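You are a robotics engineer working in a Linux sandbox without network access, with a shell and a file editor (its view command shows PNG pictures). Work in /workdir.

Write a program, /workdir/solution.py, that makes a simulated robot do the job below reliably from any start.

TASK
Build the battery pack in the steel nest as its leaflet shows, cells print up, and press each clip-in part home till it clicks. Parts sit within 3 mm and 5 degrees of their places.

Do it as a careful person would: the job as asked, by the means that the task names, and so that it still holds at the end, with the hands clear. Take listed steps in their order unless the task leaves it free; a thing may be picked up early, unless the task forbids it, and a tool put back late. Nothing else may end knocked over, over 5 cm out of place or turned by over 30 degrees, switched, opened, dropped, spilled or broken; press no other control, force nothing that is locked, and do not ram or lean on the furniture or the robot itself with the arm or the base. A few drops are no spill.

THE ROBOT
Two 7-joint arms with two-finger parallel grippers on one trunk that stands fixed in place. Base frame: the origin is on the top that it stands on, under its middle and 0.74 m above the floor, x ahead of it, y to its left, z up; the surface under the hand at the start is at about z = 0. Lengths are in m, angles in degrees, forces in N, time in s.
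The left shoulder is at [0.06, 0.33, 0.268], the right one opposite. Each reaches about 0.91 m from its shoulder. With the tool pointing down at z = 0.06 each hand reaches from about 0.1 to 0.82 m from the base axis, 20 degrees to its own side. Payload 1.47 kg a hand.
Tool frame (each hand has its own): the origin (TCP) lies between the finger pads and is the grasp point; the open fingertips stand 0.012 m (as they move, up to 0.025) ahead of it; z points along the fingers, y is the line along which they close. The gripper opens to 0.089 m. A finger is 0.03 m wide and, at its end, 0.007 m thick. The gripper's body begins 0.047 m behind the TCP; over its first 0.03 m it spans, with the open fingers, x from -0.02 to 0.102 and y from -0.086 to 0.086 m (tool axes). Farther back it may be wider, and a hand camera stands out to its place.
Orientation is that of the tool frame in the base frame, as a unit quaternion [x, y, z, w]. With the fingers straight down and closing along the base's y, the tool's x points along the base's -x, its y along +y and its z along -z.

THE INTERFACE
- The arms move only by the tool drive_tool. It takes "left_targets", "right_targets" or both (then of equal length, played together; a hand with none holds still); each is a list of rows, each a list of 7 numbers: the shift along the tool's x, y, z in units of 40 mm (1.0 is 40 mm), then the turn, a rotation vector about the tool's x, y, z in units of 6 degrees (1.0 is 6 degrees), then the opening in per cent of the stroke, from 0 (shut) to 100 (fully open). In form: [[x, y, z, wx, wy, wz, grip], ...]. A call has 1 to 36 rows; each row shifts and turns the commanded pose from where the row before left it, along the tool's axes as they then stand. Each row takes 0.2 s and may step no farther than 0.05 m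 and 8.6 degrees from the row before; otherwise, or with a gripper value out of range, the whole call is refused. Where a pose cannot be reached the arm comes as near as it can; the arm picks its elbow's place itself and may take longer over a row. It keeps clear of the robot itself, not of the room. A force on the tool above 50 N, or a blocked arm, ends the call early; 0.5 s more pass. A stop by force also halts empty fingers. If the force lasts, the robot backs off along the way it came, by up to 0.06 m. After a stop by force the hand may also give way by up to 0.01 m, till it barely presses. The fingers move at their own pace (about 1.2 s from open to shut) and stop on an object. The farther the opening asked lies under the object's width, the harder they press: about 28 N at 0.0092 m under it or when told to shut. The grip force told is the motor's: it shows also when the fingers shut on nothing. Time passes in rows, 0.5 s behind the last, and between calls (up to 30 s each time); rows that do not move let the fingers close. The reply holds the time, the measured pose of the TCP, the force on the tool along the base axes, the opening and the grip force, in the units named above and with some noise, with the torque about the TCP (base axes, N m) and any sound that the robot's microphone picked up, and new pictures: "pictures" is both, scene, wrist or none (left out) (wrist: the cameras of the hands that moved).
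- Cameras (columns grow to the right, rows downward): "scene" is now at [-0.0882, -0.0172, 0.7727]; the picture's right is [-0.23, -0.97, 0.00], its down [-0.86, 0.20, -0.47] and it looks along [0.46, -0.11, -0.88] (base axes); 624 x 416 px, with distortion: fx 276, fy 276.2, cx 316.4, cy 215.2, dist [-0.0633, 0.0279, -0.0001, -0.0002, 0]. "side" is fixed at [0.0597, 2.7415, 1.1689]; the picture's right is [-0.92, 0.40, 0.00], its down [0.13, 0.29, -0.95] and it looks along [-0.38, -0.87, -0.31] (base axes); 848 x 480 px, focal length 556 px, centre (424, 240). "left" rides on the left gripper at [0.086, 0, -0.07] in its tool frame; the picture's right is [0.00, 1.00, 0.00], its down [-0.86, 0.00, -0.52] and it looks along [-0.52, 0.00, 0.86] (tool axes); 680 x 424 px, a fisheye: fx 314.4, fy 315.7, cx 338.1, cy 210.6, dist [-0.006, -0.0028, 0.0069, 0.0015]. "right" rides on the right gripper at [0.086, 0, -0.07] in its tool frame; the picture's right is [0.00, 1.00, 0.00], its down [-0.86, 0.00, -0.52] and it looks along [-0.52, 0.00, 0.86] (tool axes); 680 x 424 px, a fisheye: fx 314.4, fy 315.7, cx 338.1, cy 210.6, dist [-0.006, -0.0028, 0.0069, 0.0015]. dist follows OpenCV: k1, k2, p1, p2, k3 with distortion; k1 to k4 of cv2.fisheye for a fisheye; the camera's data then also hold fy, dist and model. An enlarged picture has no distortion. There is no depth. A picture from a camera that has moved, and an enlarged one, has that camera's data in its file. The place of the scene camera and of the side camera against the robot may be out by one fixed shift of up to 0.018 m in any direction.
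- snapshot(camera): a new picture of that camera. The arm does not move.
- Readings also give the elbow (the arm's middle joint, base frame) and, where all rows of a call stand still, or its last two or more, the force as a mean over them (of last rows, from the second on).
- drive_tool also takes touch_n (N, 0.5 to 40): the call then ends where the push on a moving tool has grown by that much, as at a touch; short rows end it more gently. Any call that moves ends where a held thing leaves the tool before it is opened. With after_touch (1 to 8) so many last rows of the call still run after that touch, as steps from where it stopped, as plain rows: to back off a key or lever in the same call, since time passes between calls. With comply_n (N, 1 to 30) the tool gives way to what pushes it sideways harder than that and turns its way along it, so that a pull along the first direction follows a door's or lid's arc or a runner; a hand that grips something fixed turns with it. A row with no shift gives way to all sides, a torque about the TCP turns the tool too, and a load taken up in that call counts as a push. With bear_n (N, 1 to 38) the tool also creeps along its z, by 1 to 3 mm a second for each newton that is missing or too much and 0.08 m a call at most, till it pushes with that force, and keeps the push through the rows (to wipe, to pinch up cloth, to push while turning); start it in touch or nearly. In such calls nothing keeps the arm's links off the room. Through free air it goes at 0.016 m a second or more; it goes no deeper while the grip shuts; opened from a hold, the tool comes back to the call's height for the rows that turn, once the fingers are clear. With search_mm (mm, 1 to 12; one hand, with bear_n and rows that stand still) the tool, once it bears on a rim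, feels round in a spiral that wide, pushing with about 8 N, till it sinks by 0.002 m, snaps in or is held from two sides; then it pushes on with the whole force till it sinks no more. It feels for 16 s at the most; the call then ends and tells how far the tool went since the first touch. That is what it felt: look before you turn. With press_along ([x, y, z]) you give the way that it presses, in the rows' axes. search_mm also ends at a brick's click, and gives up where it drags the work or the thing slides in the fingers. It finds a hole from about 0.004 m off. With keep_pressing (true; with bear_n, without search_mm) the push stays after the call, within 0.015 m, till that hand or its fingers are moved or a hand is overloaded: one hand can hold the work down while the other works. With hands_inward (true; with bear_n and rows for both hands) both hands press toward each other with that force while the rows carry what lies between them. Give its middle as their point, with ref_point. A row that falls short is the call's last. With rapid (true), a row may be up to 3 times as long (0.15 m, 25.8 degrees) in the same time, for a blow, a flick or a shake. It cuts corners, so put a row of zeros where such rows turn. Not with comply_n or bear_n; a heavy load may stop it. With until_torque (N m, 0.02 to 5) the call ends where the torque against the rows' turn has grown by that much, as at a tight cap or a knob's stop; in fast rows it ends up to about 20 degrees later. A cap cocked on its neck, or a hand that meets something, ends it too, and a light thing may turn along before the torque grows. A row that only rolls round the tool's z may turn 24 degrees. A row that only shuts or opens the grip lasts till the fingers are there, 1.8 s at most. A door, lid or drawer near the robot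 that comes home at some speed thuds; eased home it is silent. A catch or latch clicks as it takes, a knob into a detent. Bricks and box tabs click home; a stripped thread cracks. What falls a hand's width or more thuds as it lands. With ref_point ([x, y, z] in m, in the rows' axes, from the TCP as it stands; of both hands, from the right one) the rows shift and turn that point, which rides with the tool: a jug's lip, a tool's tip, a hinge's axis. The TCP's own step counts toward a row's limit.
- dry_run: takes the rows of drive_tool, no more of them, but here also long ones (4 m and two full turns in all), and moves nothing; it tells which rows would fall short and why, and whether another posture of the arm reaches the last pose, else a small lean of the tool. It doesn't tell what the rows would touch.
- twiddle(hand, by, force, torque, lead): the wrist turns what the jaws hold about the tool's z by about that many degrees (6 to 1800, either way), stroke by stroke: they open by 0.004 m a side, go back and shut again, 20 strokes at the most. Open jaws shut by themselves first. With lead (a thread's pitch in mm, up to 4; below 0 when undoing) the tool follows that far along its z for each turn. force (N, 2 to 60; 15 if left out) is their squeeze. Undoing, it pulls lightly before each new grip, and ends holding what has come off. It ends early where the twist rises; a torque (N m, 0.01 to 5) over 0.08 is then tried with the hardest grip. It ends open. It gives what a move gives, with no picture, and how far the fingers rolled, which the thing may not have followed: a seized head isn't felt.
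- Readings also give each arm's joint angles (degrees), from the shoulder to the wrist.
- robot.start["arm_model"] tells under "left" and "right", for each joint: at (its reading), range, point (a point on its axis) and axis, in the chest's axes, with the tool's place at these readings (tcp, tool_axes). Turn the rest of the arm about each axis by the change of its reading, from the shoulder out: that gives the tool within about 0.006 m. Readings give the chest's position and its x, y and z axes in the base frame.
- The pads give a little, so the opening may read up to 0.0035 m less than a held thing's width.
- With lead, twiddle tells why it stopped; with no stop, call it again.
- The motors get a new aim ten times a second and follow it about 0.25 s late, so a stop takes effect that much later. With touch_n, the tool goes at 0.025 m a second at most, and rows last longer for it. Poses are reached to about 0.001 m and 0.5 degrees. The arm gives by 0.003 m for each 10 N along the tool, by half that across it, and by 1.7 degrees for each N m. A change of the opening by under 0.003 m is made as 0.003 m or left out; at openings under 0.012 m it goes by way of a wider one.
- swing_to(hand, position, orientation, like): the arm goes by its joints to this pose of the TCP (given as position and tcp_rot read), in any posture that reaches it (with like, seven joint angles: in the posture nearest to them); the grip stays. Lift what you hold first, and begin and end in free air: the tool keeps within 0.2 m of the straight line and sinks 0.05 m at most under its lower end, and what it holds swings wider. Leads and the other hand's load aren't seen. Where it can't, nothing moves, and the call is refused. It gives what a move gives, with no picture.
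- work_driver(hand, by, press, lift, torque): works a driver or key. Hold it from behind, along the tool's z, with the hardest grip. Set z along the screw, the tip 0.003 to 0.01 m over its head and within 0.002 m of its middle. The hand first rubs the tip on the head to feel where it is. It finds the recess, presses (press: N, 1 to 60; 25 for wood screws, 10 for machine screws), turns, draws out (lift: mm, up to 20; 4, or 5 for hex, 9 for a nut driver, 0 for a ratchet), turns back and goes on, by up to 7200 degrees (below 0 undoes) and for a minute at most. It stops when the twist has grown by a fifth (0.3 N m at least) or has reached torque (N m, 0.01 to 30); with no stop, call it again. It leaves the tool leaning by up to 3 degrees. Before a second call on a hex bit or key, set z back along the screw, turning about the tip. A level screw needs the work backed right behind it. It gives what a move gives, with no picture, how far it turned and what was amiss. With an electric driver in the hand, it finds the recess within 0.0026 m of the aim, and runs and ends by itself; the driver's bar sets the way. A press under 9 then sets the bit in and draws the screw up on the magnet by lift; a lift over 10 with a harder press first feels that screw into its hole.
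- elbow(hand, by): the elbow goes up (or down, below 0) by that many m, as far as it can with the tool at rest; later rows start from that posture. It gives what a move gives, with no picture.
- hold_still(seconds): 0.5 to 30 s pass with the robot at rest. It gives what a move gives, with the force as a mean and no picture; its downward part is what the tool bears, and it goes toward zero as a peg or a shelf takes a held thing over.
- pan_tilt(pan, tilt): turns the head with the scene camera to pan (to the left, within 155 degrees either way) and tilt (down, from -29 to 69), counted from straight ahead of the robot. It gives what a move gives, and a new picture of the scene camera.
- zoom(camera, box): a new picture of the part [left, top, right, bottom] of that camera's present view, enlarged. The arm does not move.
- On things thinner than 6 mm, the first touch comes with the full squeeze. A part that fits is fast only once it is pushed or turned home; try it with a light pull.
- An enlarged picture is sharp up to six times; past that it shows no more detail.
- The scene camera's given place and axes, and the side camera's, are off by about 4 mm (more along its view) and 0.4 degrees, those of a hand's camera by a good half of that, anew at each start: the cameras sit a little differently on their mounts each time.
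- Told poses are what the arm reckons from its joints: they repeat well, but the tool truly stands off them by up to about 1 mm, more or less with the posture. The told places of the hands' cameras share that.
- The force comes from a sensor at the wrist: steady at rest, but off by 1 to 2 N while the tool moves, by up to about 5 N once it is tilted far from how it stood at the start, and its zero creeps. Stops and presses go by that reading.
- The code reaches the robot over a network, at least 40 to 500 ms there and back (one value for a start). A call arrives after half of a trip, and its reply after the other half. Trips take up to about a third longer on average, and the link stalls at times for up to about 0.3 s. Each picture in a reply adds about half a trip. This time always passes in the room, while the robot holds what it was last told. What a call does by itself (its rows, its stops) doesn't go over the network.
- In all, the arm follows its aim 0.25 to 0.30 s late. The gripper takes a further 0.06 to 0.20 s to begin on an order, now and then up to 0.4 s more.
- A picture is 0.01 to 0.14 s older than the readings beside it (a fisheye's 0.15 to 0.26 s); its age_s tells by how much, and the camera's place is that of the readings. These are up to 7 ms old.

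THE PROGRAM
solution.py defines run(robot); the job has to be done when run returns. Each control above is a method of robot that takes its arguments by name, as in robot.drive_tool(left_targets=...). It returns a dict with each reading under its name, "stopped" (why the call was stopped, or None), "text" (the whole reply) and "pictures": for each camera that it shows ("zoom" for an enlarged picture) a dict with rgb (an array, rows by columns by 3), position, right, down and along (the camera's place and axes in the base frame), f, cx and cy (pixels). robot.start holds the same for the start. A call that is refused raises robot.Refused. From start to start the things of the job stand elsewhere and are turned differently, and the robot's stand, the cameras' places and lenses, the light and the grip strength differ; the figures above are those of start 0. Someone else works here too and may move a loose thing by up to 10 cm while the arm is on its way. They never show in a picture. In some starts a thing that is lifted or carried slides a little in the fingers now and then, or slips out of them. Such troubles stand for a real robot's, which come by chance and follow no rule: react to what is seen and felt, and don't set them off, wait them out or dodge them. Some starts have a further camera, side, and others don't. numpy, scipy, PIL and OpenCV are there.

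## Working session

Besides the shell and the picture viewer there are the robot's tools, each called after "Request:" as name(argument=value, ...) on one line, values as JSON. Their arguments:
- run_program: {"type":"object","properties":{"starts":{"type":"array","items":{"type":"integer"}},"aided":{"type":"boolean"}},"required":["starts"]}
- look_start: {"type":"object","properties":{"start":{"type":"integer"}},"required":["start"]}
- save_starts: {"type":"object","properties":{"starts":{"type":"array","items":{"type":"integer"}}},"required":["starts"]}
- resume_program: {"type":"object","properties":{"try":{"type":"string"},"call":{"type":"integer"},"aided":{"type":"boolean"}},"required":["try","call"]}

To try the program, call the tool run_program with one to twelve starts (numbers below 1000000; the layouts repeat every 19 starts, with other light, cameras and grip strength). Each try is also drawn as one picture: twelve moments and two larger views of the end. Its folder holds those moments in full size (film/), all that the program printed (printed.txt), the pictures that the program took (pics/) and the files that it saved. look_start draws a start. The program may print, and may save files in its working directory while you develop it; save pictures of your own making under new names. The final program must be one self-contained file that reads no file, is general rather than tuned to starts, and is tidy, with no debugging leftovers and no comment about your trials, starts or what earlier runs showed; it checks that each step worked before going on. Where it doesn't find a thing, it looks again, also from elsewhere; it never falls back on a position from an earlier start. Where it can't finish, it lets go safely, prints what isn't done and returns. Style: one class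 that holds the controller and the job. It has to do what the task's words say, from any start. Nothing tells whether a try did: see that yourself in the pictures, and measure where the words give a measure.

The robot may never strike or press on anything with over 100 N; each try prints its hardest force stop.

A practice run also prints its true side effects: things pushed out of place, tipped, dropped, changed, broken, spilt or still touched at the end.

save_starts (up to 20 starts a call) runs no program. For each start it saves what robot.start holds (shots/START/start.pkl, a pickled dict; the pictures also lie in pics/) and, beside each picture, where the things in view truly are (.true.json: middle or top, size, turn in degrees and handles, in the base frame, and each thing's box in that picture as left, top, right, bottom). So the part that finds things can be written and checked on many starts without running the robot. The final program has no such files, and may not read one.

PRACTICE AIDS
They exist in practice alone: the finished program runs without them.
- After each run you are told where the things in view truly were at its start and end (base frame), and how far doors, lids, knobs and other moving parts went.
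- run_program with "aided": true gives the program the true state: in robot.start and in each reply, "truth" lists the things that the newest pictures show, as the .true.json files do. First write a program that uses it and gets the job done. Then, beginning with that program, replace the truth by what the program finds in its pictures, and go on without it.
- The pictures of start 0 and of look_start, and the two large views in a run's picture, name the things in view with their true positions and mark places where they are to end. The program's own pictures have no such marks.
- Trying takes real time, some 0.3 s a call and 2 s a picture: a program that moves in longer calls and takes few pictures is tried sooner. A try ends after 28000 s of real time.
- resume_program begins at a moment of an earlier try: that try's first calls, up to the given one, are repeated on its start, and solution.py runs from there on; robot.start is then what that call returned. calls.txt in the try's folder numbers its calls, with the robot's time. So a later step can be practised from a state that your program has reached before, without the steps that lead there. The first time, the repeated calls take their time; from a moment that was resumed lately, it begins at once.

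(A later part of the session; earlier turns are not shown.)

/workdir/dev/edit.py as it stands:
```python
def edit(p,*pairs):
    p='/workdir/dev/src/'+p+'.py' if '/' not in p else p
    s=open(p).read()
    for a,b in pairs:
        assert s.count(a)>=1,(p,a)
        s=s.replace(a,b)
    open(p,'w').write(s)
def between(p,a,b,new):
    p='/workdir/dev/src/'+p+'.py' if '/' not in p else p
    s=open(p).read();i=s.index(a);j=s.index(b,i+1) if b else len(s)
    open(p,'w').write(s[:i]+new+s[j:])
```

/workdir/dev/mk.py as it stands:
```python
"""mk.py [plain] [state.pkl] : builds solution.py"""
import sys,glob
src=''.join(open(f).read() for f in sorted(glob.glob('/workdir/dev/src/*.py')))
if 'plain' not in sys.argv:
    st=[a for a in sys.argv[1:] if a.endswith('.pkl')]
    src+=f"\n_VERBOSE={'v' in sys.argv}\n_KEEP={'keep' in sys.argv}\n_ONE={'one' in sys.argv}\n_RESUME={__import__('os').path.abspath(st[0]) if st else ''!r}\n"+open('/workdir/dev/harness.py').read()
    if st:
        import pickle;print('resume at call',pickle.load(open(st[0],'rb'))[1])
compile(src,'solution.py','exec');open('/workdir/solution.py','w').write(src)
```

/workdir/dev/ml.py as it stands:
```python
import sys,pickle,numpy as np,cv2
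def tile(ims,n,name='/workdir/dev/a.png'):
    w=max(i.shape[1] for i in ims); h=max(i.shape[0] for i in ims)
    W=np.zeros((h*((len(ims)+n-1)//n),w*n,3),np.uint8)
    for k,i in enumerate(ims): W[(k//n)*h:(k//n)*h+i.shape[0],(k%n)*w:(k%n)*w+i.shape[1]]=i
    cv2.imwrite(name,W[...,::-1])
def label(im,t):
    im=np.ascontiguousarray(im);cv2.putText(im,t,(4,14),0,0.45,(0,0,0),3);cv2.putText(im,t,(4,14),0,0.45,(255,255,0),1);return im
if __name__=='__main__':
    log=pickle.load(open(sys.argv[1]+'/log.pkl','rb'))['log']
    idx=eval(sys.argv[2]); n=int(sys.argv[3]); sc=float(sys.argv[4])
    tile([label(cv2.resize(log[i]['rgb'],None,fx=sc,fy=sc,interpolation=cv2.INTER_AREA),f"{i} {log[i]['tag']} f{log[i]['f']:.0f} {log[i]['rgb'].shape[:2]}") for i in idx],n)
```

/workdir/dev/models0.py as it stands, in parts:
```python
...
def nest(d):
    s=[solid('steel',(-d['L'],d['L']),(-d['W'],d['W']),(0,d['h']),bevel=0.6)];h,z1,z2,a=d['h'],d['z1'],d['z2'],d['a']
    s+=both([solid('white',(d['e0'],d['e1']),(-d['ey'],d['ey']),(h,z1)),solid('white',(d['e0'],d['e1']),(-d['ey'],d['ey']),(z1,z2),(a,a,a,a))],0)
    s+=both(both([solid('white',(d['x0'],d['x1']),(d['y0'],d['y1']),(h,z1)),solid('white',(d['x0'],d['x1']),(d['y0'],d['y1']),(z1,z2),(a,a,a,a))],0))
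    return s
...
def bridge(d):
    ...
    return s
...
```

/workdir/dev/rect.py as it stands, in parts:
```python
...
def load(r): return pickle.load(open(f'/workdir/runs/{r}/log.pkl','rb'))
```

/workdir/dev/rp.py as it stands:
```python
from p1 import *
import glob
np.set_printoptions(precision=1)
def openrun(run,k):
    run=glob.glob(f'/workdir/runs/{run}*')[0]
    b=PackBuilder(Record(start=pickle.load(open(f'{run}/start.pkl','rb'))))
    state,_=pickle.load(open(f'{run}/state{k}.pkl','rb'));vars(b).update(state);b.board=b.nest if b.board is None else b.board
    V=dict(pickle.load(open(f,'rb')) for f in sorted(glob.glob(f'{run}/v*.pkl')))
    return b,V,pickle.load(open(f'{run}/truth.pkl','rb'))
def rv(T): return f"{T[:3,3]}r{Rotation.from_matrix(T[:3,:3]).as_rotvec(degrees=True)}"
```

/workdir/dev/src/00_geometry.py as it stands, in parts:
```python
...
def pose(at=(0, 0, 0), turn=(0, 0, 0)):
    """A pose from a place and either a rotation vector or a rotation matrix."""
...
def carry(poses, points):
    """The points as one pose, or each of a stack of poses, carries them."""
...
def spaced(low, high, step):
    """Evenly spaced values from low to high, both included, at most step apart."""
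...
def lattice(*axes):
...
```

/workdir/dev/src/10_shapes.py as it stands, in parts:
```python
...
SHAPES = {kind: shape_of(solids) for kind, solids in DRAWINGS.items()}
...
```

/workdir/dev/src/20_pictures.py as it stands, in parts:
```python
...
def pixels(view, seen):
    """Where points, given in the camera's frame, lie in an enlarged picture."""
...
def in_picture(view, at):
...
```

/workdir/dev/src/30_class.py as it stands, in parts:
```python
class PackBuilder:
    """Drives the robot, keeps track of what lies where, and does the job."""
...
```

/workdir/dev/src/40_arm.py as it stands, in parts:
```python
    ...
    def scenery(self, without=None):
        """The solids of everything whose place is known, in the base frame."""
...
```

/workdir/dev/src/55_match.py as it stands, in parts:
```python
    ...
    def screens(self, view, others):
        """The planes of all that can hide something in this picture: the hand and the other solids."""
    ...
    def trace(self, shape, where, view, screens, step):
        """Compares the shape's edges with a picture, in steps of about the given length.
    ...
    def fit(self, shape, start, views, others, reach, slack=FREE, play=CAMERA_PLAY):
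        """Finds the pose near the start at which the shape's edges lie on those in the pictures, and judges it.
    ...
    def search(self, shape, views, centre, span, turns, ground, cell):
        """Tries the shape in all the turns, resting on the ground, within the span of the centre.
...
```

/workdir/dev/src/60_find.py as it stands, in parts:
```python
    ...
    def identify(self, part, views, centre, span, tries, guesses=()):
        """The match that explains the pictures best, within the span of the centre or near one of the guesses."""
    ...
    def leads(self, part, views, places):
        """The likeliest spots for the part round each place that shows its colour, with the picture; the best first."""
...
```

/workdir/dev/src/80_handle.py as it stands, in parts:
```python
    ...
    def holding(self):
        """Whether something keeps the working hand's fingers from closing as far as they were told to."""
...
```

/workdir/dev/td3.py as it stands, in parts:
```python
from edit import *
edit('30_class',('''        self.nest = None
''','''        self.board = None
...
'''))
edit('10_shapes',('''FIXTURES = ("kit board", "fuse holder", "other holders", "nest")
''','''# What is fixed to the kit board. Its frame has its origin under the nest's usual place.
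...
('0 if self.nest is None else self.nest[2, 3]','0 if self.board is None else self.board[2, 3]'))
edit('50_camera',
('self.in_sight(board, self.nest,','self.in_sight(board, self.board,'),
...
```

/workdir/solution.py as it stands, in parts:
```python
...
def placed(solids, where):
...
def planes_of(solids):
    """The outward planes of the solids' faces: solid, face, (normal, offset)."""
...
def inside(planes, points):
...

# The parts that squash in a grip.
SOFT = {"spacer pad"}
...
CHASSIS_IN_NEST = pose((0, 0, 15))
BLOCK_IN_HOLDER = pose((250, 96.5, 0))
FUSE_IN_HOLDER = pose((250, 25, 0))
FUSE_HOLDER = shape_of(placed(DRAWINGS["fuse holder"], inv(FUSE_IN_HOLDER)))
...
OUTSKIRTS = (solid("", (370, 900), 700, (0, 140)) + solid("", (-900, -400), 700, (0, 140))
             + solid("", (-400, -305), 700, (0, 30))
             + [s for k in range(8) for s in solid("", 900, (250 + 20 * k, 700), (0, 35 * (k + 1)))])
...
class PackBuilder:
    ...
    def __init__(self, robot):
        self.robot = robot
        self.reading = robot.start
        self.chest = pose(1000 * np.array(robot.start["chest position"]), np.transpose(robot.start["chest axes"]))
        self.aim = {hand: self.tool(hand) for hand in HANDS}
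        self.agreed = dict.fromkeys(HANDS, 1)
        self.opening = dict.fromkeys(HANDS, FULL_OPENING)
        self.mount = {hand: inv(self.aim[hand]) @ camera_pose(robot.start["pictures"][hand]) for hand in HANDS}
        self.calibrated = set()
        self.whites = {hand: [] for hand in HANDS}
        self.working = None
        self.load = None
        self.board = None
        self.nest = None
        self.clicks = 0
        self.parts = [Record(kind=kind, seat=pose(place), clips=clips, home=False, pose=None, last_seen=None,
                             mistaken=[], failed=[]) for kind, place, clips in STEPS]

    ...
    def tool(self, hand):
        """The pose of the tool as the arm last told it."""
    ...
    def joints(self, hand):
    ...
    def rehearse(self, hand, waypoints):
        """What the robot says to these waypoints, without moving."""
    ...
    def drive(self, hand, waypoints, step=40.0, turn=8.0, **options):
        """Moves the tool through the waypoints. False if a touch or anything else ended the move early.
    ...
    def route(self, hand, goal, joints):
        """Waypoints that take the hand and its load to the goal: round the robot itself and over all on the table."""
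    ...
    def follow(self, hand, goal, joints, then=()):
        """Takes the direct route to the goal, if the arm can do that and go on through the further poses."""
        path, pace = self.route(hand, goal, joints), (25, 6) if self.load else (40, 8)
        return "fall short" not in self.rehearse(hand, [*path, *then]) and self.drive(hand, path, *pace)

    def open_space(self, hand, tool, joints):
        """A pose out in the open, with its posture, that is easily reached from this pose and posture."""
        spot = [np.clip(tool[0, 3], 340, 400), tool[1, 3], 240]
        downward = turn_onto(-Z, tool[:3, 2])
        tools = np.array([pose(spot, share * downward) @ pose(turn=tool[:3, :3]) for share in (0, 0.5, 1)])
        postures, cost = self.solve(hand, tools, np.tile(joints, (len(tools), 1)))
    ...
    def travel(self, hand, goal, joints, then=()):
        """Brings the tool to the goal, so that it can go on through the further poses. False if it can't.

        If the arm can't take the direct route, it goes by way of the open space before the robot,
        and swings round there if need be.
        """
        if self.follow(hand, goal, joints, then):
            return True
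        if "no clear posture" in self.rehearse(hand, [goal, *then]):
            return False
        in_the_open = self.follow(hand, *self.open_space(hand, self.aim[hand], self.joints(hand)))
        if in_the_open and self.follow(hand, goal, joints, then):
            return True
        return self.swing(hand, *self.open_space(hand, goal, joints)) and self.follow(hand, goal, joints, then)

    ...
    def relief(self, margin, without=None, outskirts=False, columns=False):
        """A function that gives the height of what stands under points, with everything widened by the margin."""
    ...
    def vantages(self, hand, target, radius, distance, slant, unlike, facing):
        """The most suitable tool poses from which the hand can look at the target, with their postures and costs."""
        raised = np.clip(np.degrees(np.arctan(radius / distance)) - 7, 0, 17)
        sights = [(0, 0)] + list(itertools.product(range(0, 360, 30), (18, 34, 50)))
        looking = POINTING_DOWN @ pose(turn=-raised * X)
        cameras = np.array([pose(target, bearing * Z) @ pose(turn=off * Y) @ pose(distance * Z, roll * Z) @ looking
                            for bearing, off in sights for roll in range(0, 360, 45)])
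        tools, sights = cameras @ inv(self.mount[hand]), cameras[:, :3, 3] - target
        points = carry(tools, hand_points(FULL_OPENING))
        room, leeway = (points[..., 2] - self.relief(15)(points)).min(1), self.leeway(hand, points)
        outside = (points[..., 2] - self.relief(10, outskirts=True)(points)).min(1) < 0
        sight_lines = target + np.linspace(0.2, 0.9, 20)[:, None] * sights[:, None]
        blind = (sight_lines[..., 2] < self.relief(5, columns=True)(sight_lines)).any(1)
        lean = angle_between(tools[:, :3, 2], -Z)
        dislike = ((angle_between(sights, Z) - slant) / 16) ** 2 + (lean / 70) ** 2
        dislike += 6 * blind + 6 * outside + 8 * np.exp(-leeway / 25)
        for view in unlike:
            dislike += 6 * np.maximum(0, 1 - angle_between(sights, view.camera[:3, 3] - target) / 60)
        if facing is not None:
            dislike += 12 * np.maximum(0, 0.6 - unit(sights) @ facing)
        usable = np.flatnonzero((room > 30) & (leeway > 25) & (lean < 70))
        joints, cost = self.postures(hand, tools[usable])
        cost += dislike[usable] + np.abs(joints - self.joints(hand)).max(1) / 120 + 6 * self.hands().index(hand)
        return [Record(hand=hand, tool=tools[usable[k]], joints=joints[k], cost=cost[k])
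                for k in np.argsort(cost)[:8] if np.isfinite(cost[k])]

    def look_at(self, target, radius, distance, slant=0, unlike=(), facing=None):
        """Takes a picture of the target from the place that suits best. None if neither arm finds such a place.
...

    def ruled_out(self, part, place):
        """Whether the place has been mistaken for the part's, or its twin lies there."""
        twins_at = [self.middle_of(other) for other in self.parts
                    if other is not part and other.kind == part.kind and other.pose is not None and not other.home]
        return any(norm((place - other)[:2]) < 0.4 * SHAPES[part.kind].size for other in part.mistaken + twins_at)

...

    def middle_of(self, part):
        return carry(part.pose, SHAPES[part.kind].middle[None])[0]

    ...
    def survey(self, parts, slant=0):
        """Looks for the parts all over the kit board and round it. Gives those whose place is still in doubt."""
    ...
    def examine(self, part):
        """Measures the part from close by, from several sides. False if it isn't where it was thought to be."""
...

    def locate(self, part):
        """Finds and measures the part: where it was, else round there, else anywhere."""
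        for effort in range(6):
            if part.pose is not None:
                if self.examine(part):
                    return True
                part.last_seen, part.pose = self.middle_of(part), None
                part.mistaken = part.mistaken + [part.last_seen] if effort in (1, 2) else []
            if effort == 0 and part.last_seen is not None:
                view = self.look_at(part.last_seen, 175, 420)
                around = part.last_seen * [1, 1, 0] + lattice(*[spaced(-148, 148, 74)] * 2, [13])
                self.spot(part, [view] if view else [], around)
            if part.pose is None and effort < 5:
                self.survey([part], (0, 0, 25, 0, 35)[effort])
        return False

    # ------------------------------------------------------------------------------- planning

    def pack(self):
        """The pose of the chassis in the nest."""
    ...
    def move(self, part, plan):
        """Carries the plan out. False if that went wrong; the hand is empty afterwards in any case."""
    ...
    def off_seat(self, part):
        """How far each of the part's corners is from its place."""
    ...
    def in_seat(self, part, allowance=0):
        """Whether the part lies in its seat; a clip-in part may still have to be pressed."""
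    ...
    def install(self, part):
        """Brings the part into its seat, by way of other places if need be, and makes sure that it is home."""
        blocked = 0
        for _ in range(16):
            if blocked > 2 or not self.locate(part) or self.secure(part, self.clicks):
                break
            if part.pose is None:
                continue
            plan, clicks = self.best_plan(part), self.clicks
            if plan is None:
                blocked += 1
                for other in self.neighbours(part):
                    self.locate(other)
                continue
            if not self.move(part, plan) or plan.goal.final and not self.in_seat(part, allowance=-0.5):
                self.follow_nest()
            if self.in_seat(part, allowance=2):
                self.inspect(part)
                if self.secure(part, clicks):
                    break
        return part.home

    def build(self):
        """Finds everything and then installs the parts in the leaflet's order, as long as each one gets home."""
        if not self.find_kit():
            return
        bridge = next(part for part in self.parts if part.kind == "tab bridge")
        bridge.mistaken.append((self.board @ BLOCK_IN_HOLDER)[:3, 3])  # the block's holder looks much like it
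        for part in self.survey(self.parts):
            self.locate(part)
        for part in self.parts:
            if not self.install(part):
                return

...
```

```bash
cd /workdir/dev; cat > q8.py <<'EOF'
from rp import *
b,V,T=openrun('036_start104',0)
ks=[k for k in sorted(V) if 20<k<=44];print(ks)
views=[V[k] for k in ks]
part=b.parts[6];shape=SHAPES[part.kind]
true=b.nest@pose((296.9,140.9,-2),(75.7,64.9,-75.7));mid=carry(true,shape.middle[None])[0]
print(carry(inv(b.nest),mid[None]))
ims=[]
for v in views:
    at=pixels(v,carry(inv(v.camera),mid[None]))[0];print(at,v.rgb.shape)
    if in_picture(v,at):
        M=np.array([[3,0,200-3*at[0]],[0,3,200-3*at[1]]]);ims.append(cv2.warpAffine(v.rgb,M,(400,400)))
        m=b.fit(shape,true,[v],b.scenery(without=part),3);print('fit',m.edges,m.colour,m.evidence)
cv2.imwrite('a.png',np.hstack(ims)[...,::-1])
part.pose=None;part.mistaken=[]
places = carry(b.board, lattice(spaced(-330,330,74), spaced(-270,215,74), [5]))
L=b.leads(part,views,places)
for i,(p,v) in enumerate(L):
    if i<14 or norm((p-mid)[:2])<20: print(i,carry(inv(b.nest),p[None])[0],[w is v for w in views].index(True),'<<<' if norm((p-mid)[:2])<20 else '')
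EOF
python q8.py
```

```text
[24, 28, 32, 36, 40, 44]
[[294.3 124.3  -2. ]]
[-430.8  752.5] (680, 680, 3)
[-182.   908.6] (680, 680, 3)
[ 15.7 693.9] (680, 680, 3)
[312.1 482.6] (680, 680, 3)
fit 0.297424487723786 0.8761374434673999 -0.0023691353851944086
[726.5 134.5] (680, 680, 3)
[290.3 919.7] (680, 680, 3)
0 [252.2  98.9   7.4] 3 
1 [166.9 177.2  27.4] 3 
2 [294.2 133.7   4.4] 3 <<<
3 [ 33.7 144.2  18.2] 2 
4 [292.5 124.7   7.4] 3 <<<
5 [56.1 43.4 18.2] 2 
6 [163.8 177.5  15.4] 3 
7 [146.  181.7  24.4] 2 
8 [ 51.7 172.7  18.2] 2 
9 [-54.7  44.9  18.2] 2 
10 [250.7  14.6  22.2] 4 
11 [71.  43.5 18.2] 3 
12 [250.6 106.7  18.2] 3 
13 [-238.7   19.1   18.2] 1 
15 [294.2 115.4   4.4] 3 <<<
29 [295.5 115.5   4.4] 3 <<<
```

View /workdir/dev/a.png

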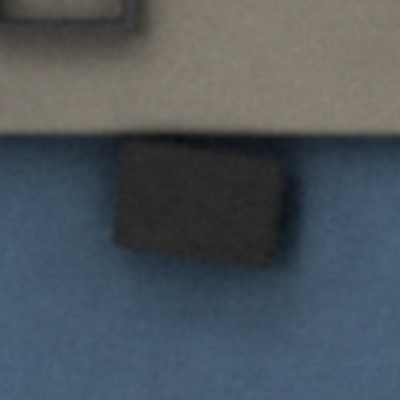

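```bash
cd /workdir/dev; cat >> q8.py <<'EOF'
def ov(m,size=400):
    v=m.views[0];tr=b.trace(shape,m.pose,v,b.screens(v,b.scenery(without=part)),shape.size/300)
    at=pixels(v,carry(inv(v.camera)@m.pose,shape.middle[None]))[0]
    M=np.array([[3,0,200-3*at[0]],[0,3,200-3*at[1]]]);im=cv2.warpAffine((255*(v.rgb/255.)**.6).astype(np.uint8),M,(400,400))
    if tr:
        for q,s in zip(3*(tr.at-at)+200,np.max(tr.strengths*np.exp(-0.5*(tr.offsets/1.3)**2),1)): cv2.circle(im,(int(q[0]),int(q[1])),1,(0,255,255) if s>.25 else (255,0,255),-1)
    return im
ims=[]
for i,(p,v) in enumerate(L[:8]):
    m=b.identify(part,[v],p,4+shape.size/6,4)
    print(i,rv(inv(b.nest)@m.pose),f'e{m.edges:.2f} c{m.colour:.2f} ev{m.evidence:.2f} mk{m.marked:.2f} merit{m.merit:.2f}')
    ims.append(ov(m))
cv2.imwrite('a.png',np.vstack([np.hstack(ims[:4]),np.hstack(ims[4:8])])[...,::-1])
EOF
python q8.py | tail -8
```

```text
0 [251.8 116.8  11.6]r[ 74.5  73.1 -65.7] e0.60 c0.79 ev0.49 mk-0.00 merit0.82
1 [148.2 177.8  26.6]r[-121.7   24.1 -110.4] e0.66 c0.35 ev0.76 mk-0.00 merit0.93
2 [292.  107.4  -0.4]r[-61.7  66.2  63.8] e0.50 c0.92 ev0.42 mk-0.00 merit0.88
3 [ 32.3 144.6  43.5]r[-171.4   46.6   -9. ] e0.79 c0.39 ev0.73 mk-0.00 merit0.93
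4 [292.2 107.5  -0.7]r[-61.7  65.3  63.7] e0.51 c0.92 ev0.43 mk-0.00 merit0.89
5 [53.7 50.8 54.1]r[126.8 125.6 -18.2] e0.47 c0.48 ev0.33 mk-0.00 merit0.49
6 [160.4 174.9  52.8]r[  -0.4 -169.8   -5.2] e0.62 c0.61 ev0.50 mk-0.00 merit0.80
7 [172.3 176.3  27.4]r[-138.    -8.8  103.7] e0.52 c0.33 ev0.43 mk-0.00 merit0.58
```

View /workdir/dev/a.png

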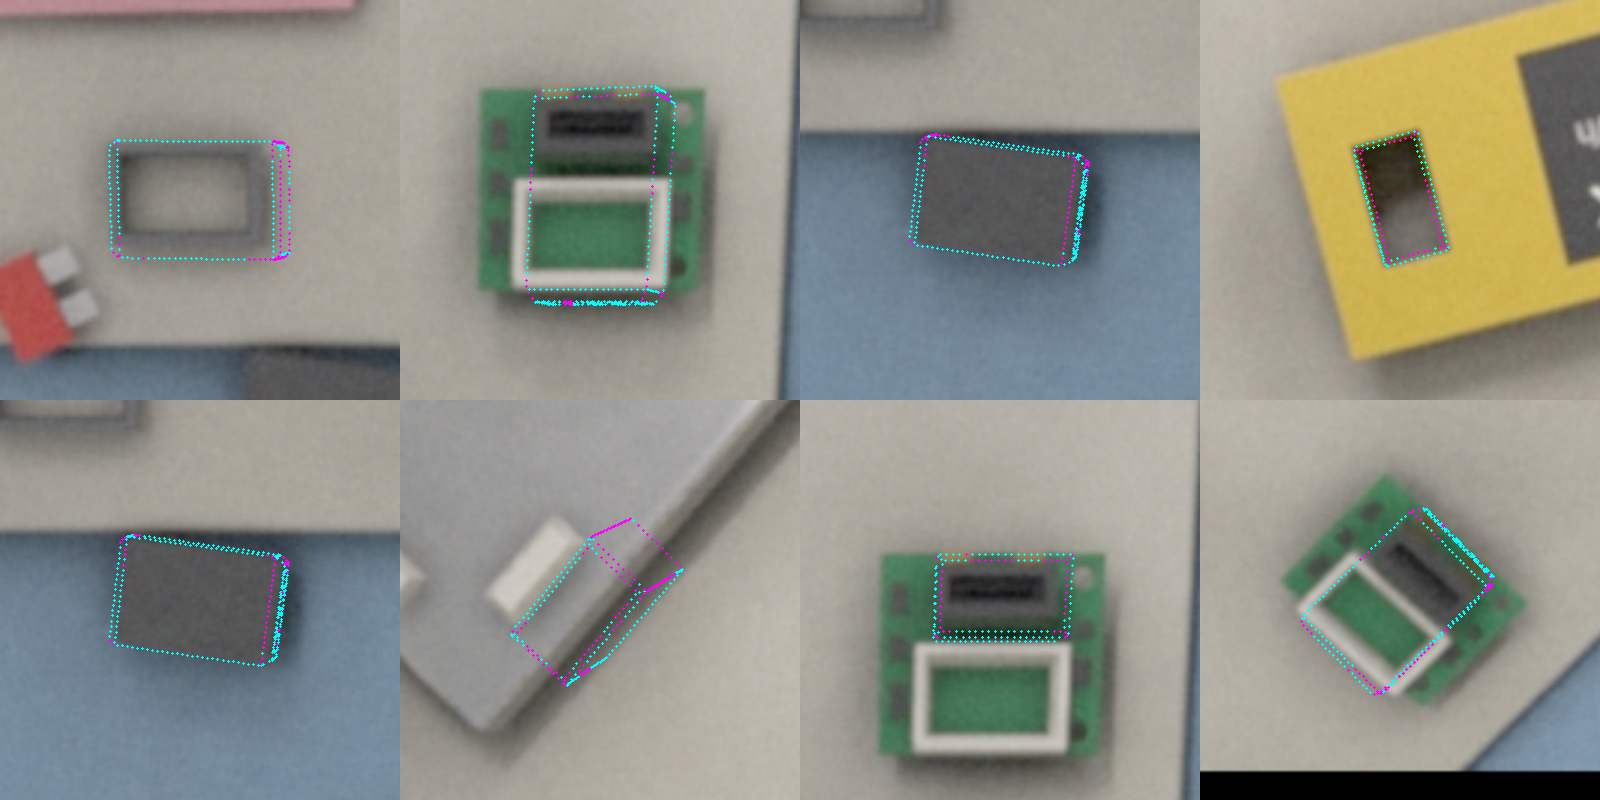

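```bash
cd /workdir/dev; cp -r src src_036; cat > td4.py <<'EOF'
from edit import *
between('60_find','    def ruled_out(','    def middle_of(','''    def doubt(self, part, place):
        """What speaks against the part's lying there: looks in vain, something much like it, or the place itself."""
        doubles = [self.middle_of(other) for other in self.parts
                   if other is not part and other.kind == part.kind and other.pose is not None and not other.home]
        doubles += [carry(self.board, np.array([at]))[0] for at in LOOKALIKES.get(part.kind, [])]
        in_vain, alike_there = (sum(norm((place - other)[:2]) < 0.4 * SHAPES[part.kind].size for other in others)
                                for others in (part.missed_at, doubles))
        remote = inside(planes_of(placed(OUTSKIRTS, self.board)), np.array([[*place[:2], 40]]))[0]
        return 0.3 * in_vain + 10 * alike_there + 0.4 * remote

    def spot(self, part, views, places):
        """Looks for the part round the places, in pictures from above. False if it stays in doubt.

        The likeliest rough pose becomes the part's, and those that are nearly as likely are kept as its rivals.
        """
        shape, ranked, tried = SHAPES[part.kind], [], []
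        for place, view in self.leads(part, views, places):
            repeats = sum(norm(place - other) < 0.4 * shape.size for other in tried)
            if len(tried) < 9 + 2 * len(part.missed_at) and repeats < 2 and self.doubt(part, place) < 1:
                tried.append(place)
                match = self.identify(part, [view], place, 4 + shape.size / 6, 4)
                doubt = self.doubt(part, carry(match.pose, shape.middle[None])[0])
                if match.merit > 0.3 and doubt < 1:
                    ranked.append((match.merit + 0.5 * (match.colour - 1) - doubt, match.pose))
        ranked.sort(key=lambda entry: -entry[0])
        part.rivals = []
        for rank, where in ranked:
            middles = carry(np.array([where, *part.rivals]), shape.middle[None])[:, 0]
            if rank > ranked[0][0] - 0.25 and np.all(norm((middles[1:] - middles[0])[:, :2], axis=1) > shape.size / 2):
                part.rivals.append(where)
        part.pose = part.rivals.pop(0) if ranked else None
        return bool(ranked) and ranked[0][0] > 0.75 and not part.rivals

''')
between('60_find','    def locate(',None,'''    def locate(self, part):
        """Finds and measures the part: where it was, else round there, else anywhere."""
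        for effort in range(6):
            while part.pose is not None:
                if self.examine(part):
                    part.rivals, part.missed_at = [], []
                    return True
                part.last_seen = self.middle_of(part)
                part.missed_at.append(part.last_seen)
                part.pose = part.rivals.pop(0) if part.rivals else None
            if effort == 0 and part.last_seen is not None:
                view = self.look_at(part.last_seen, 175, 420)
                around = part.last_seen * [1, 1, 0] + lattice(*[spaced(-148, 148, 74)] * 2, [13])
                self.spot(part, [view] if view else [], around)
            if part.pose is None and effort < 5:
                self.survey([part], (0, 0, 25, 0, 35)[effort])
        return False

''')
edit('30_class',("mistaken=[], failed=[])","rivals=[], missed_at=[], failed=[])"),
 ("        self.clicks = 0\n","        self.clicks = 0\n        self.bumps = []\n"))
edit('90_job',('''        bridge = next(part for part in self.parts if part.kind == "tab bridge")
        bridge.mistaken.append((self.board @ BLOCK_IN_HOLDER)[:3, 3])  # the block's holder looks much like it
''',''),
 ('''            if not self.move(part, plan) or plan.goal.final and not self.in_seat(part, allowance=-0.5):
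''','''            if not self.move(part, plan) or plan.goal.final and norm(self.off_seat(part)[:, :2].mean(0)) > 1.8:
'''))
edit('10_shapes',("BLOCK_IN_HOLDER = pose((250, 96.5, 0))\n",""),
 ("# The parts that squash","""# Where on the kit board something looks much like a part: the terminal block's holder.
LOOKALIKES = {"tab bridge": [(250, 96.5, 0)]}

# The parts that squash"""))
edit('50_camera',('''        outside = (points[..., 2] - self.relief(10, outskirts=True)(points)).min(1) < 0
''','''        within = (points[..., 2] - self.relief(10, outskirts=True)(points)).min(1) > 0
'''),
 ("        dislike += 6 * blind + 6 * outside + 8 * np.exp(-leeway / 25)\n","""        dislike += 6 * blind + 8 * np.exp(-leeway / 25)
        for bump in self.bumps:
            dislike += 30 * np.exp(-norm(tools[:, :3, 3] - bump, axis=1) / 60)
"""),
 ("(room > 30) & (leeway > 25)","within & (room > 30) & (leeway > 25)"))
edit('40_arm',('''        path, pace = self.route(hand, goal, joints), (25, 6) if self.load else (40, 8)
        return "fall short" not in self.rehearse(hand, [*path, *then]) and self.drive(hand, path, *pace)
''','''        path, pace = self.route(hand, goal, joints), (25, 6) if self.load else (40, 8)
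        if "fall short" in self.rehearse(hand, [*path, *then]):
            return False
        arrived = self.drive(hand, path, *pace)
        if "force" in (self.reading["stopped"] or ""):
            self.bumps.append(self.tool(hand)[:3, 3])
        return arrived
'''),
 ('''        and swings round there if need be.
        """
        if self.follow(hand, goal, joints, then):
            return True
        if "no clear posture" in self.rehearse(hand, [goal, *then]):
            return False
        in_the_open = self.follow(hand, *self.open_space(hand, self.aim[hand], self.joints(hand)))
        if in_the_open and self.follow(hand, goal, joints, then):
            return True
''','''        and swings round there if need be. It doesn't try again once it has bumped into something.
        """
        bumps = len(self.bumps)
        if self.follow(hand, goal, joints, then):
            return True
        if len(self.bumps) > bumps or "no clear posture" in self.rehearse(hand, [goal, *then]):
            return False
        in_the_open = self.follow(hand, *self.open_space(hand, self.aim[hand], self.joints(hand)))
        if in_the_open and self.follow(hand, goal, joints, then):
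            return True
        if len(self.bumps) > bumps:
            return False
'''))
EOF
python td4.py; grep -n "mistaken\|ruled_out\|BLOCK_IN" src/* harness.py; python mk.py plain; awk 'length>120' /workdir/solution.py; cat data.py | head -30; ls /workdir/runs | cut -c1-3 | sort | uniq -c | tail -20; ls /workdir/runs/031_start86/v*.pkl | wc -l
```

```text
import sys,pickle,glob,numpy as np,cv2
sys.path.insert(0,'/workdir/dev')
from ml import tile,label
from types import SimpleNamespace as Record
RUNS=sorted(glob.glob('/workdir/runs/009_start19')+glob.glob('/workdir/runs/010_start*'))
def load(run):
    d=pickle.load(open(run+'/log.pkl','rb'));d['views']=[Record(**{**e,'cache':{}}) for e in d['log']];del d['log'];return d
def source(*nums):
    return ''.join(open(f).read() for f in sorted(glob.glob('/workdir/dev/src/*.py')) if not nums or f.split('/')[-1][:2] in nums)
     10 017
      1 018
      3 019
      2 020
      1 021
     12 022
      1 023
      1 024
      1 025
      1 026
      1 027
      1 028
      1 029
      1 030
     12 031
      1 032
      1 033
      1 034
     12 035
     12 036
194
```

```bash
cd /workdir/dev; cat /workdir/runs/0[23]*/log.txt | grep -o "stopped in row [0-9]* ([a-z]* hand): [a-z ]*" | sed 's/.*: //' | sort | uniq -c; cat > q9.py <<'EOF'
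from rp import *
import sys,re,os
NAME={'chassis':'pack chassis','cell':'pack cell','cover':'pack cover'}
runs=sorted(glob.glob('/workdir/runs/036_*')+glob.glob('/workdir/runs/035_*')+glob.glob('/workdir/runs/031_*'),reverse=True)[int(sys.argv[1])::2]
for run in runs:
    name=run.split('/')[-1]
    b,V,T=openrun(name,0)
    log=open(run+'/log.txt').read()
    c0=int(re.search(r'survey\(.*@(\d+)',log).group(1));c1=int(re.search(r'\n(?:locate|install)\(.*@(\d+)',log).group(1))
    views=[V[k] for k in sorted(V) if c0<k<=c1 and V[k].camera[2,3]>380 and V[k].rgb is not None][-6:]
    b.parts=PackBuilder(b.robot).parts;b.bumps=[]
    it=iter(views);b.look_at=lambda *a:next(it,None)
    t=time.time();doubt=b.survey(b.parts);out=[]
    for p in b.parts:
        tr=np.array([1000*np.array(x['centre']) for c,x in T[NAME.get(p.kind,p.kind)] if c<=c1])
        ds=[norm((tr-carry(q,SHAPES[p.kind].middle[None]))[:,:2],axis=1).min() for q in ([p.pose]+p.rivals if p.pose is not None else [])]
        d=any(p is q for q in doubt)
        if d or not ds or ds[0]>8: out.append(f"{p.kind}{'?' if d else '!'}{np.round(ds)}")
    print(name,len(views),round(time.time()-t),out,flush=True)
EOF
export OMP_NUM_THREADS=1 OPENBLAS_NUM_THREADS=1; (python q9.py 0 > o0.txt 2>&1 &) ; (python q9.py 1 > o1.txt 2>&1 &) ; sleep 420; cat o0.txt o1.txt
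```

```text
      6 the arm was blocked 
      7 the force on the tool passed its limit at 
     64 the held thing left the tool
036_start111 6 28 ['cell?[7.]', 'tab bridge?[  1. 160.]']
036_start109 6 28 ['terminal block?[  2. 363.  34.]']
036_start107 6 28 ['cell?[18.]', 'fuse![8.]']
036_start105 6 31 ['cell?[10.]']
036_start103 6 35 ['terminal block?[  0.  49. 508.]']
036_start101 6 27 []
035_start99 6 27 ['cell?[7.]', 'tab bridge?[  1. 118.]']
035_start97 6 28 ['cell?[26.]', 'terminal block?[  1. 194. 503.]']
035_start95 6 31 ['cell?[1. 1.]', 'tab bridge?[  2. 417.]']
035_start93 6 30 []
035_start91 6 31 ['cell![23.]', 'terminal block![124.]']
035_start89 6 29 ['terminal block?[413. 447.   2. 453.]', 'fuse?[11.]']
031_start87 6 29 ['cell?[3. 4.]']
036_start110 6 28 ['cell?[19.]']
036_start108 6 28 ['terminal block?[45.  0.]', 'fuse?[]']
036_start106 6 30 ['cell?[2. 2.]']
036_start104 6 29 ['cell?[17.]', 'tab bridge?[  1. 316. 595. 365.]', 'terminal block?[  1.  49. 261. 140.]']
036_start102 6 33 ['cell?[9.]', 'terminal block?[  2. 450.]']
036_start100 6 30 ['cell?[23.]', 'tab bridge?[  0. 219.]', 'terminal block?[ 1. 80.]']
035_start98 6 27 ['cell![17.]', 'tab bridge?[  1. 105.]']
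035_start96 6 27 ['cell?[3. 3.]', 'terminal block?[  0. 109.]']
035_start94 6 27 ['terminal block?[  1. 238.]']
035_start92 6 29 ['cell?[7.]', 'terminal cap?[ 2. 58.]']
035_start90 6 32 ['cell?[4.]', 'fuse?[5.]']
035_start88 6 30 ['cell?[24.]', 'tab bridge?[  2. 135.]']
031_start86 6 30 ['cell?[13.]', 'terminal block?[141.   1.]']
031_start83 6 33 ['cell?[4. 8.]', 'cell?[8.]', 'tab bridge?[  2. 195. 186.]']
```

```bash
cd /workdir/dev; sleep 120; tail -n +14 o0.txt; tail -n +15 o1.txt; for r in 035_start91 036_start108; do sed -n 7,30p /workdir/runs/$r/log.txt | cut -c1-150; done; python - <<'EOF'
import pickle
for r,n in (('035_start91','terminal block'),('036_start108','fuse')):
    T=pickle.load(open(f'/workdir/runs/{r}/truth.pkl','rb'));print(r,T[n][0],T['assembly nest'][0][1]['centre'])
EOF
```

```text
031_start85 6 28 ['cell?[17.]', 'tab bridge?[  2. 316. 305.]', 'terminal block?[ 49. 114.]']
031_start81 6 32 ['cell?[22.]', 'terminal block?[  2. 457.  38. 152.]']
031_start78 6 33 ['cell?[17.]', 'terminal block?[  0. 177.]']
031_start65 6 35 ['tab bridge?[  2. 219.]', 'terminal block?[523.  47.   3.]']
031_start80 6 33 ['cell?[11.]', 'tab bridge?[  0. 114.]']
031_start76 6 33 ['tab bridge?[  2. 416.]']
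031_start62 6 32 ['tab bridge?[  0. 660.]', 'terminal block?[ 3. 91.]']
survey([chassis,protection board,cell,spacer pad,cell,tab bridge,terminal block,fuse,cover,terminal cap]) @20 t41
  spot(protection board) -> True [160.5 178.1   5.8]r[ 1.7  1.1 -0. ]
  spot(cell) -> True [159.2  29.7  -0.2]r[ 0.2 -0.9 -0.3]
  spot(spacer pad) -> True [ 73.5 106.2   0.6]r[ 1.1  0.1 91. ]
  spot(cell) -> False [ 209.2 -118.8   31.2]r[-106.8  -29.9 -107.3]
  spot(fuse) -> True [239.4  26.9   9.8]r[-107.3   36.7   98. ]
  spot(cover) -> True [-84.8 158.1   2. ]r[ -0.1  -1.2 -24.9]
  spot(terminal cap) -> True [274.9  29.4   8.4]r[11.1 -2.1  5.5]
  spot(chassis) -> True [-269.5  -36.7    2.3]r[ -0.1  -0.3 -17.9]
  spot(terminal block) -> False [250.4  34.1  38.6]r[ -1.  173.3 -10.2]
  spot(tab bridge) -> True [ 315.2 -173.4    6. ]r[-14.8 -96.2 -12.8]
<survey -> [cell,terminal block]
locate(cell) @44 t241
  identify o004 e0.86 c0.88 ev0.88 st8 [ 191.6 -116.5   -2.6]r[  5.    3.2 -55.9] mk1.0
<locate -> True [ 191.6 -116.5   -3.3]r[  5.    3.2 -55.9]
locate(terminal block) @52 t283
  identify o005 e0.43 c0.40 ev0.21 st1 [227.7  26.4  34.2]r[ -5.2 132.4   2.3] mk-0.0
  identify o006 e0.23 c0.44 ev-0.09 st2 [250.6  43.3  12.6]r[92.9  5.3  0.3] mk-0.0
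  spot(terminal block) -> True [249.9 163.4   8. ]r[ 112.5   34.2 -110.4]
  identify o007 e0.82 c1.00 ev1.07 st1 [249.6 164.3   7. ]r[ 24.1 -87.7  24. ] mk-0.0
  identify o008 e0.85 c0.99 ev1.22 st3 [249.7 164.6   6.9]r[ 24.2 -87.6  24. ] mk1.0
<locate -> True [249.7 164.6   6. ]r[ 24.1 -87.6  24.1]
install(chassis) @81 t358
  locate(chassis) @81 t358
survey([chassis,protection board,cell,spacer pad,cell,tab bridge,terminal block,fuse,cover,terminal cap]) @20 t37
  spot(protection board) -> True [161.1 177.1   8. ]r[-0.4 -4.5 -0.4]
  spot(cell) -> True [158.7  29.5   0.1]r[ 0.5 -1.2 -0.5]
  spot(spacer pad) -> True [-20.4 144.2  -0.2]r[ -0.5  -0.6 -38.3]
  spot(cell) -> True [ 79.7 -93.6   4.4]r[   1.9   -4.8 -144.7]
  spot(fuse) -> False None
  spot(cover) -> True [-222.1  157.7    0.8]r[  0.8  -2.  168. ]
  spot(terminal cap) -> True [269.7 199.2   8.4]r[   9.6   28.3 -159.5]
  spot(chassis) -> True [-148.9  -15.7    7.4]r[ 21.3  -5.8 -75.2]
  spot(terminal block) -> False [250.3  12.7  41.3]r[  2.  174.4  22.5]
  spot(tab bridge) -> False [254.7 -15.9   6.9]r[-35.2 -68.8 -57.4]
<survey -> [fuse,terminal block,tab bridge]
locate(fuse) @44 t275
  survey([fuse]) @44 t275
    spot(fuse) -> False [283.2 139.6   5.3]r[101.1  36.8  41. ]
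  <survey -> [fuse]
  identify o004 e0.73 c0.94 ev0.62 st6 [281.7 116.1   2.9]r[-107.7  -33.9  -69.9] mk-0.0
<locate -> True [281.7 116.1   1.7]r[-107.7  -33.9  -69.9]
locate(terminal block) @76 t359
  identify o005 e0.38 c0.24 ev0.14 st8 [231.8  23.6  34. ]r[-143.5   -3.5  -84.3] mk-0.0
  identify o006 e0.25 c0.41 ev-0.10 st8 [251.9  42.3  20.2]r[ 71.8  94.4 -65.7] mk-0.0
  spot(terminal block) -> False [292.9  55.7  18.5]r[ 53.3 -85.1 -44.7]
  identify o007 e0.84 c0.77 ev1.07 st0 [293.   55.6   7.5]r[  1.2 -90.    1.4] mk1.0
<locate -> True [293.   55.6   6. ]r[  1.3 -90.    1.3]
035_start91 (1, {'name': 'terminal block', 'centre': [0.426, -0.515, 0.014], 'size': [0.012, 0.022, 0.033], 'yaw': 163.0, 'tilt': 90, 'foot_top_z': [0.008, 0.02]}) [0.27, -0.28, 0.018]
036_start108 (1, {'name': 'fuse', 'centre': [0.394, -0.366, 0.008], 'size': [0.005, 0.019, 0.018], 'yaw': -95.0, 'tilt': 103, 'foot_top_z': [0.0, 0.016]}) [0.27, -0.08, 0.018]
```

```bash
cd /workdir/dev; cat > q10.py <<'EOF'
from rp import *
import sys,re
name,k=sys.argv[1],int(sys.argv[2]);run=glob.glob(f'/workdir/runs/{name}*')[0]
b,V,T=openrun(name,0)
log=open(run+'/log.txt').read()
c0=int(re.search(r'survey\(.*@(\d+)',log).group(1));c1=int(re.search(r'\n(?:locate|install)\(.*@(\d+)',log).group(1))
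views=[V[k] for k in sorted(V) if c0<k<=c1 and V[k].camera[2,3]>380][-6:]
part=b.parts[k];shape=SHAPES[part.kind];part.pose=None;part.missed_at=[]
mid=1000*np.array(T[part.kind][0][1]['centre'])
places = carry(b.board, lattice(spaced(-330,330,74), spaced(-270,215,74), [5]))
L=b.leads(part,views,places)
print([i for i,(p,v) in enumerate(L) if norm((p-mid)[:2])<15],len(L))
def ov(m,size=400):
    v=m.views[0];tr=b.trace(shape,m.pose,v,b.screens(v,b.scenery(without=part)),shape.size/300)
    at=pixels(v,carry(inv(v.camera)@m.pose,shape.middle[None]))[0]
    M=np.array([[2,0,130-2*at[0]],[0,2,130-2*at[1]]]);im=cv2.warpAffine((255*(v.rgb/255.)**.6).astype(np.uint8),M,(260,260))
    if tr:
        for q,s in zip(2*(tr.at-at)+130,np.max(tr.strengths*np.exp(-0.5*(tr.offsets/1.3)**2),1)): cv2.circle(im,(int(q[0]),int(q[1])),1,(0,255,255) if s>.25 else (255,0,255),-1)
    return im
ims=[]
for i,(p,v) in [e for e in enumerate(L) if e[0]<5 or norm((e[1][0]-mid)[:2])<15][:8]:
    m=b.identify(part,[v],p,4+shape.size/6,4)
    print(i,round(norm((p-mid)[:2])),rv(inv(b.nest)@m.pose),f'e{m.edges:.2f} c{m.colour:.2f} ev{m.evidence:.2f} mk{m.marked:.2f} merit{m.merit:.2f}')
    ims.append(ov(m))
cv2.imwrite(sys.argv[3],np.hstack((ims+[0*ims[0]]*8)[:8])[...,::-1])
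EOF
python q10.py 035_start91 6 m0.png; python q10.py 031_start85 6 m1.png;python q10.py 036_start108 7 b.png; python -c "
import cv2,numpy as np
cv2.imwrite('a.png',np.vstack([cv2.imread(f) for f in ('m0.png','m1.png','b.png')]))"
```

```text
[0] 74
0 1 [250.6 165.2  13. ]r[ 27.5 -91.6  21.1] e0.54 c0.98 ev0.37 mk-0.00 merit0.84
1 52 [252.6  83.9  24.8]r[-85.  -93.2 -58.1] e0.60 c0.67 ev0.55 mk-0.00 merit0.89
2 72 [182.4 177.3  24.9]r[ 15.3 -91.8 -17.2] e0.56 c0.34 ev0.47 mk-0.00 merit0.65
3 253 [-15.  163.   32.1]r[147.3  93.6 -15.8] e0.51 c0.78 ev0.29 mk-0.00 merit0.53
4 211 [55.5 44.4 52.3]r[-125.5  125.7    4.3] e0.51 c0.37 ev0.43 mk-0.00 merit0.59
[2, 3, 16, 35] 80
0 50 [250.2  84.8   9.9]r[-69.1 -70.2 -70.6] e0.64 c0.82 ev0.57 mk-0.00 merit0.98
1 142 [180.8 177.4  25. ]r[ 13.4 -88.8 -16.9] e0.65 c0.39 ev0.64 mk-0.00 merit0.83
2 9 [275.9 130.5   5. ]r[ -8.5 104.1 -13.8] e0.35 c0.68 ev0.10 mk-0.00 merit0.30
3 0 [275.6 132.5   5.6]r[ -1.1 106.9   4.2] e0.38 c0.59 ev0.15 mk-0.00 merit0.42
4 253 [55.6 45.9 48.2]r[-127.  -123.8   10.1] e0.49 c0.37 ev0.37 mk-0.00 merit0.56
16 9 [289.7 108.7   9. ]r[-71.  -67.2 -80.6] e0.47 c0.94 ev0.25 mk-0.00 merit0.72
35 9 [291.2 108.2   2.5]r[-65.8  62.5  57.2] e0.51 c0.97 ev0.35 mk-0.00 merit0.83
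[0, 2] 3
0 9 [293.2 134.6   9.8]r[  55.9 -129.5   29.9] e0.51 c0.77 ev0.27 mk-0.00 merit0.58
1 30 [279.1 144.4  12.4]r[ -3.7 132.7 115.2] e0.53 c0.00 ev0.16 mk-0.00 merit0.16
2 10 [285.3 138.9  11. ]r[ -28.3  109.7 -109. ] e0.32 c0.80 ev0.02 mk-0.00 merit0.23
```

View /workdir/dev/a.png

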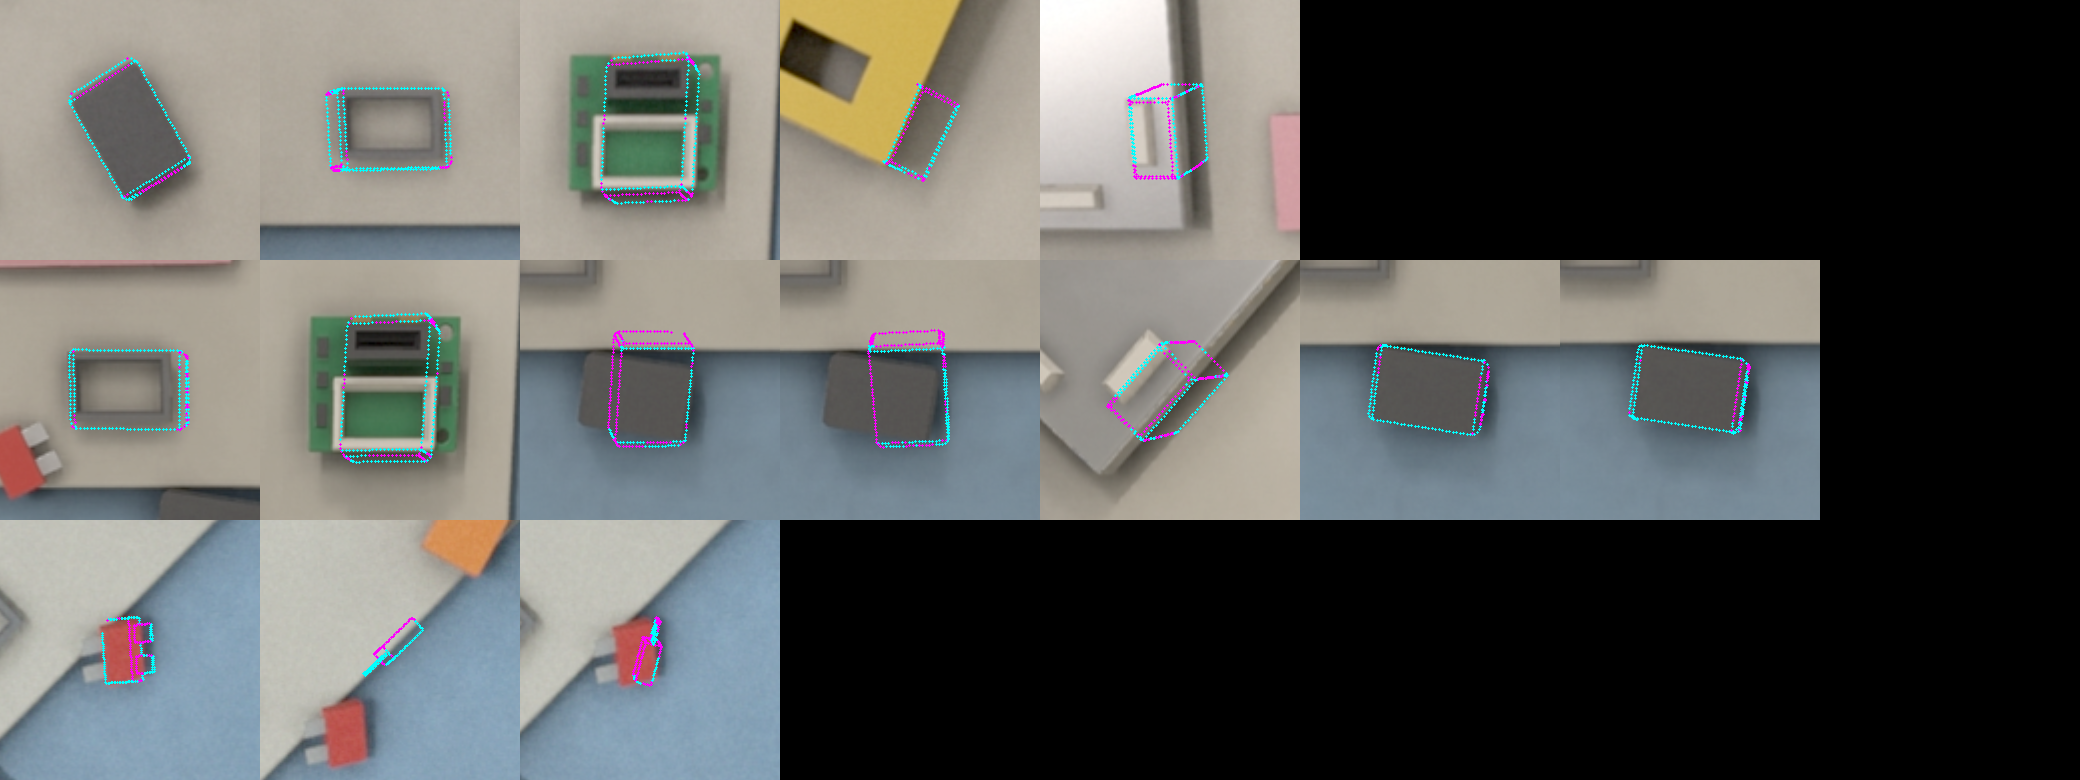

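```bash
cd /workdir/dev; python - <<'EOF'
from edit import *
edit('60_find',("place, 4 + shape.size / 6, 4)","place, 4 + shape.size / 6, 8)"),
 ("match.merit + 0.5 * (match.colour - 1) - doubt","match.merit + match.colour - doubt"),
 ("if match.merit > 0.3 and doubt < 1:","if match.merit > 0.15 and match.colour > 0.2 and doubt < 1:"),
 ("rank > ranked[0][0] - 0.25","rank > ranked[0][0] - 0.35"),
 ("ranked[0][0] > 0.75","ranked[0][0] > 1.7"))
edit('40_arm',('''        if "force" in (self.reading["stopped"] or ""):
''','''        if self.reading["stopped"] and (not self.load or self.holding()):
'''))
EOF
export OMP_NUM_THREADS=1 OPENBLAS_NUM_THREADS=1; (python q9.py 0 > o0.txt 2>&1 &) ; (python q9.py 1 > o1.txt 2>&1 &) ; sleep 575; cat o0.txt o1.txt | wc -l
```

```text
30
```

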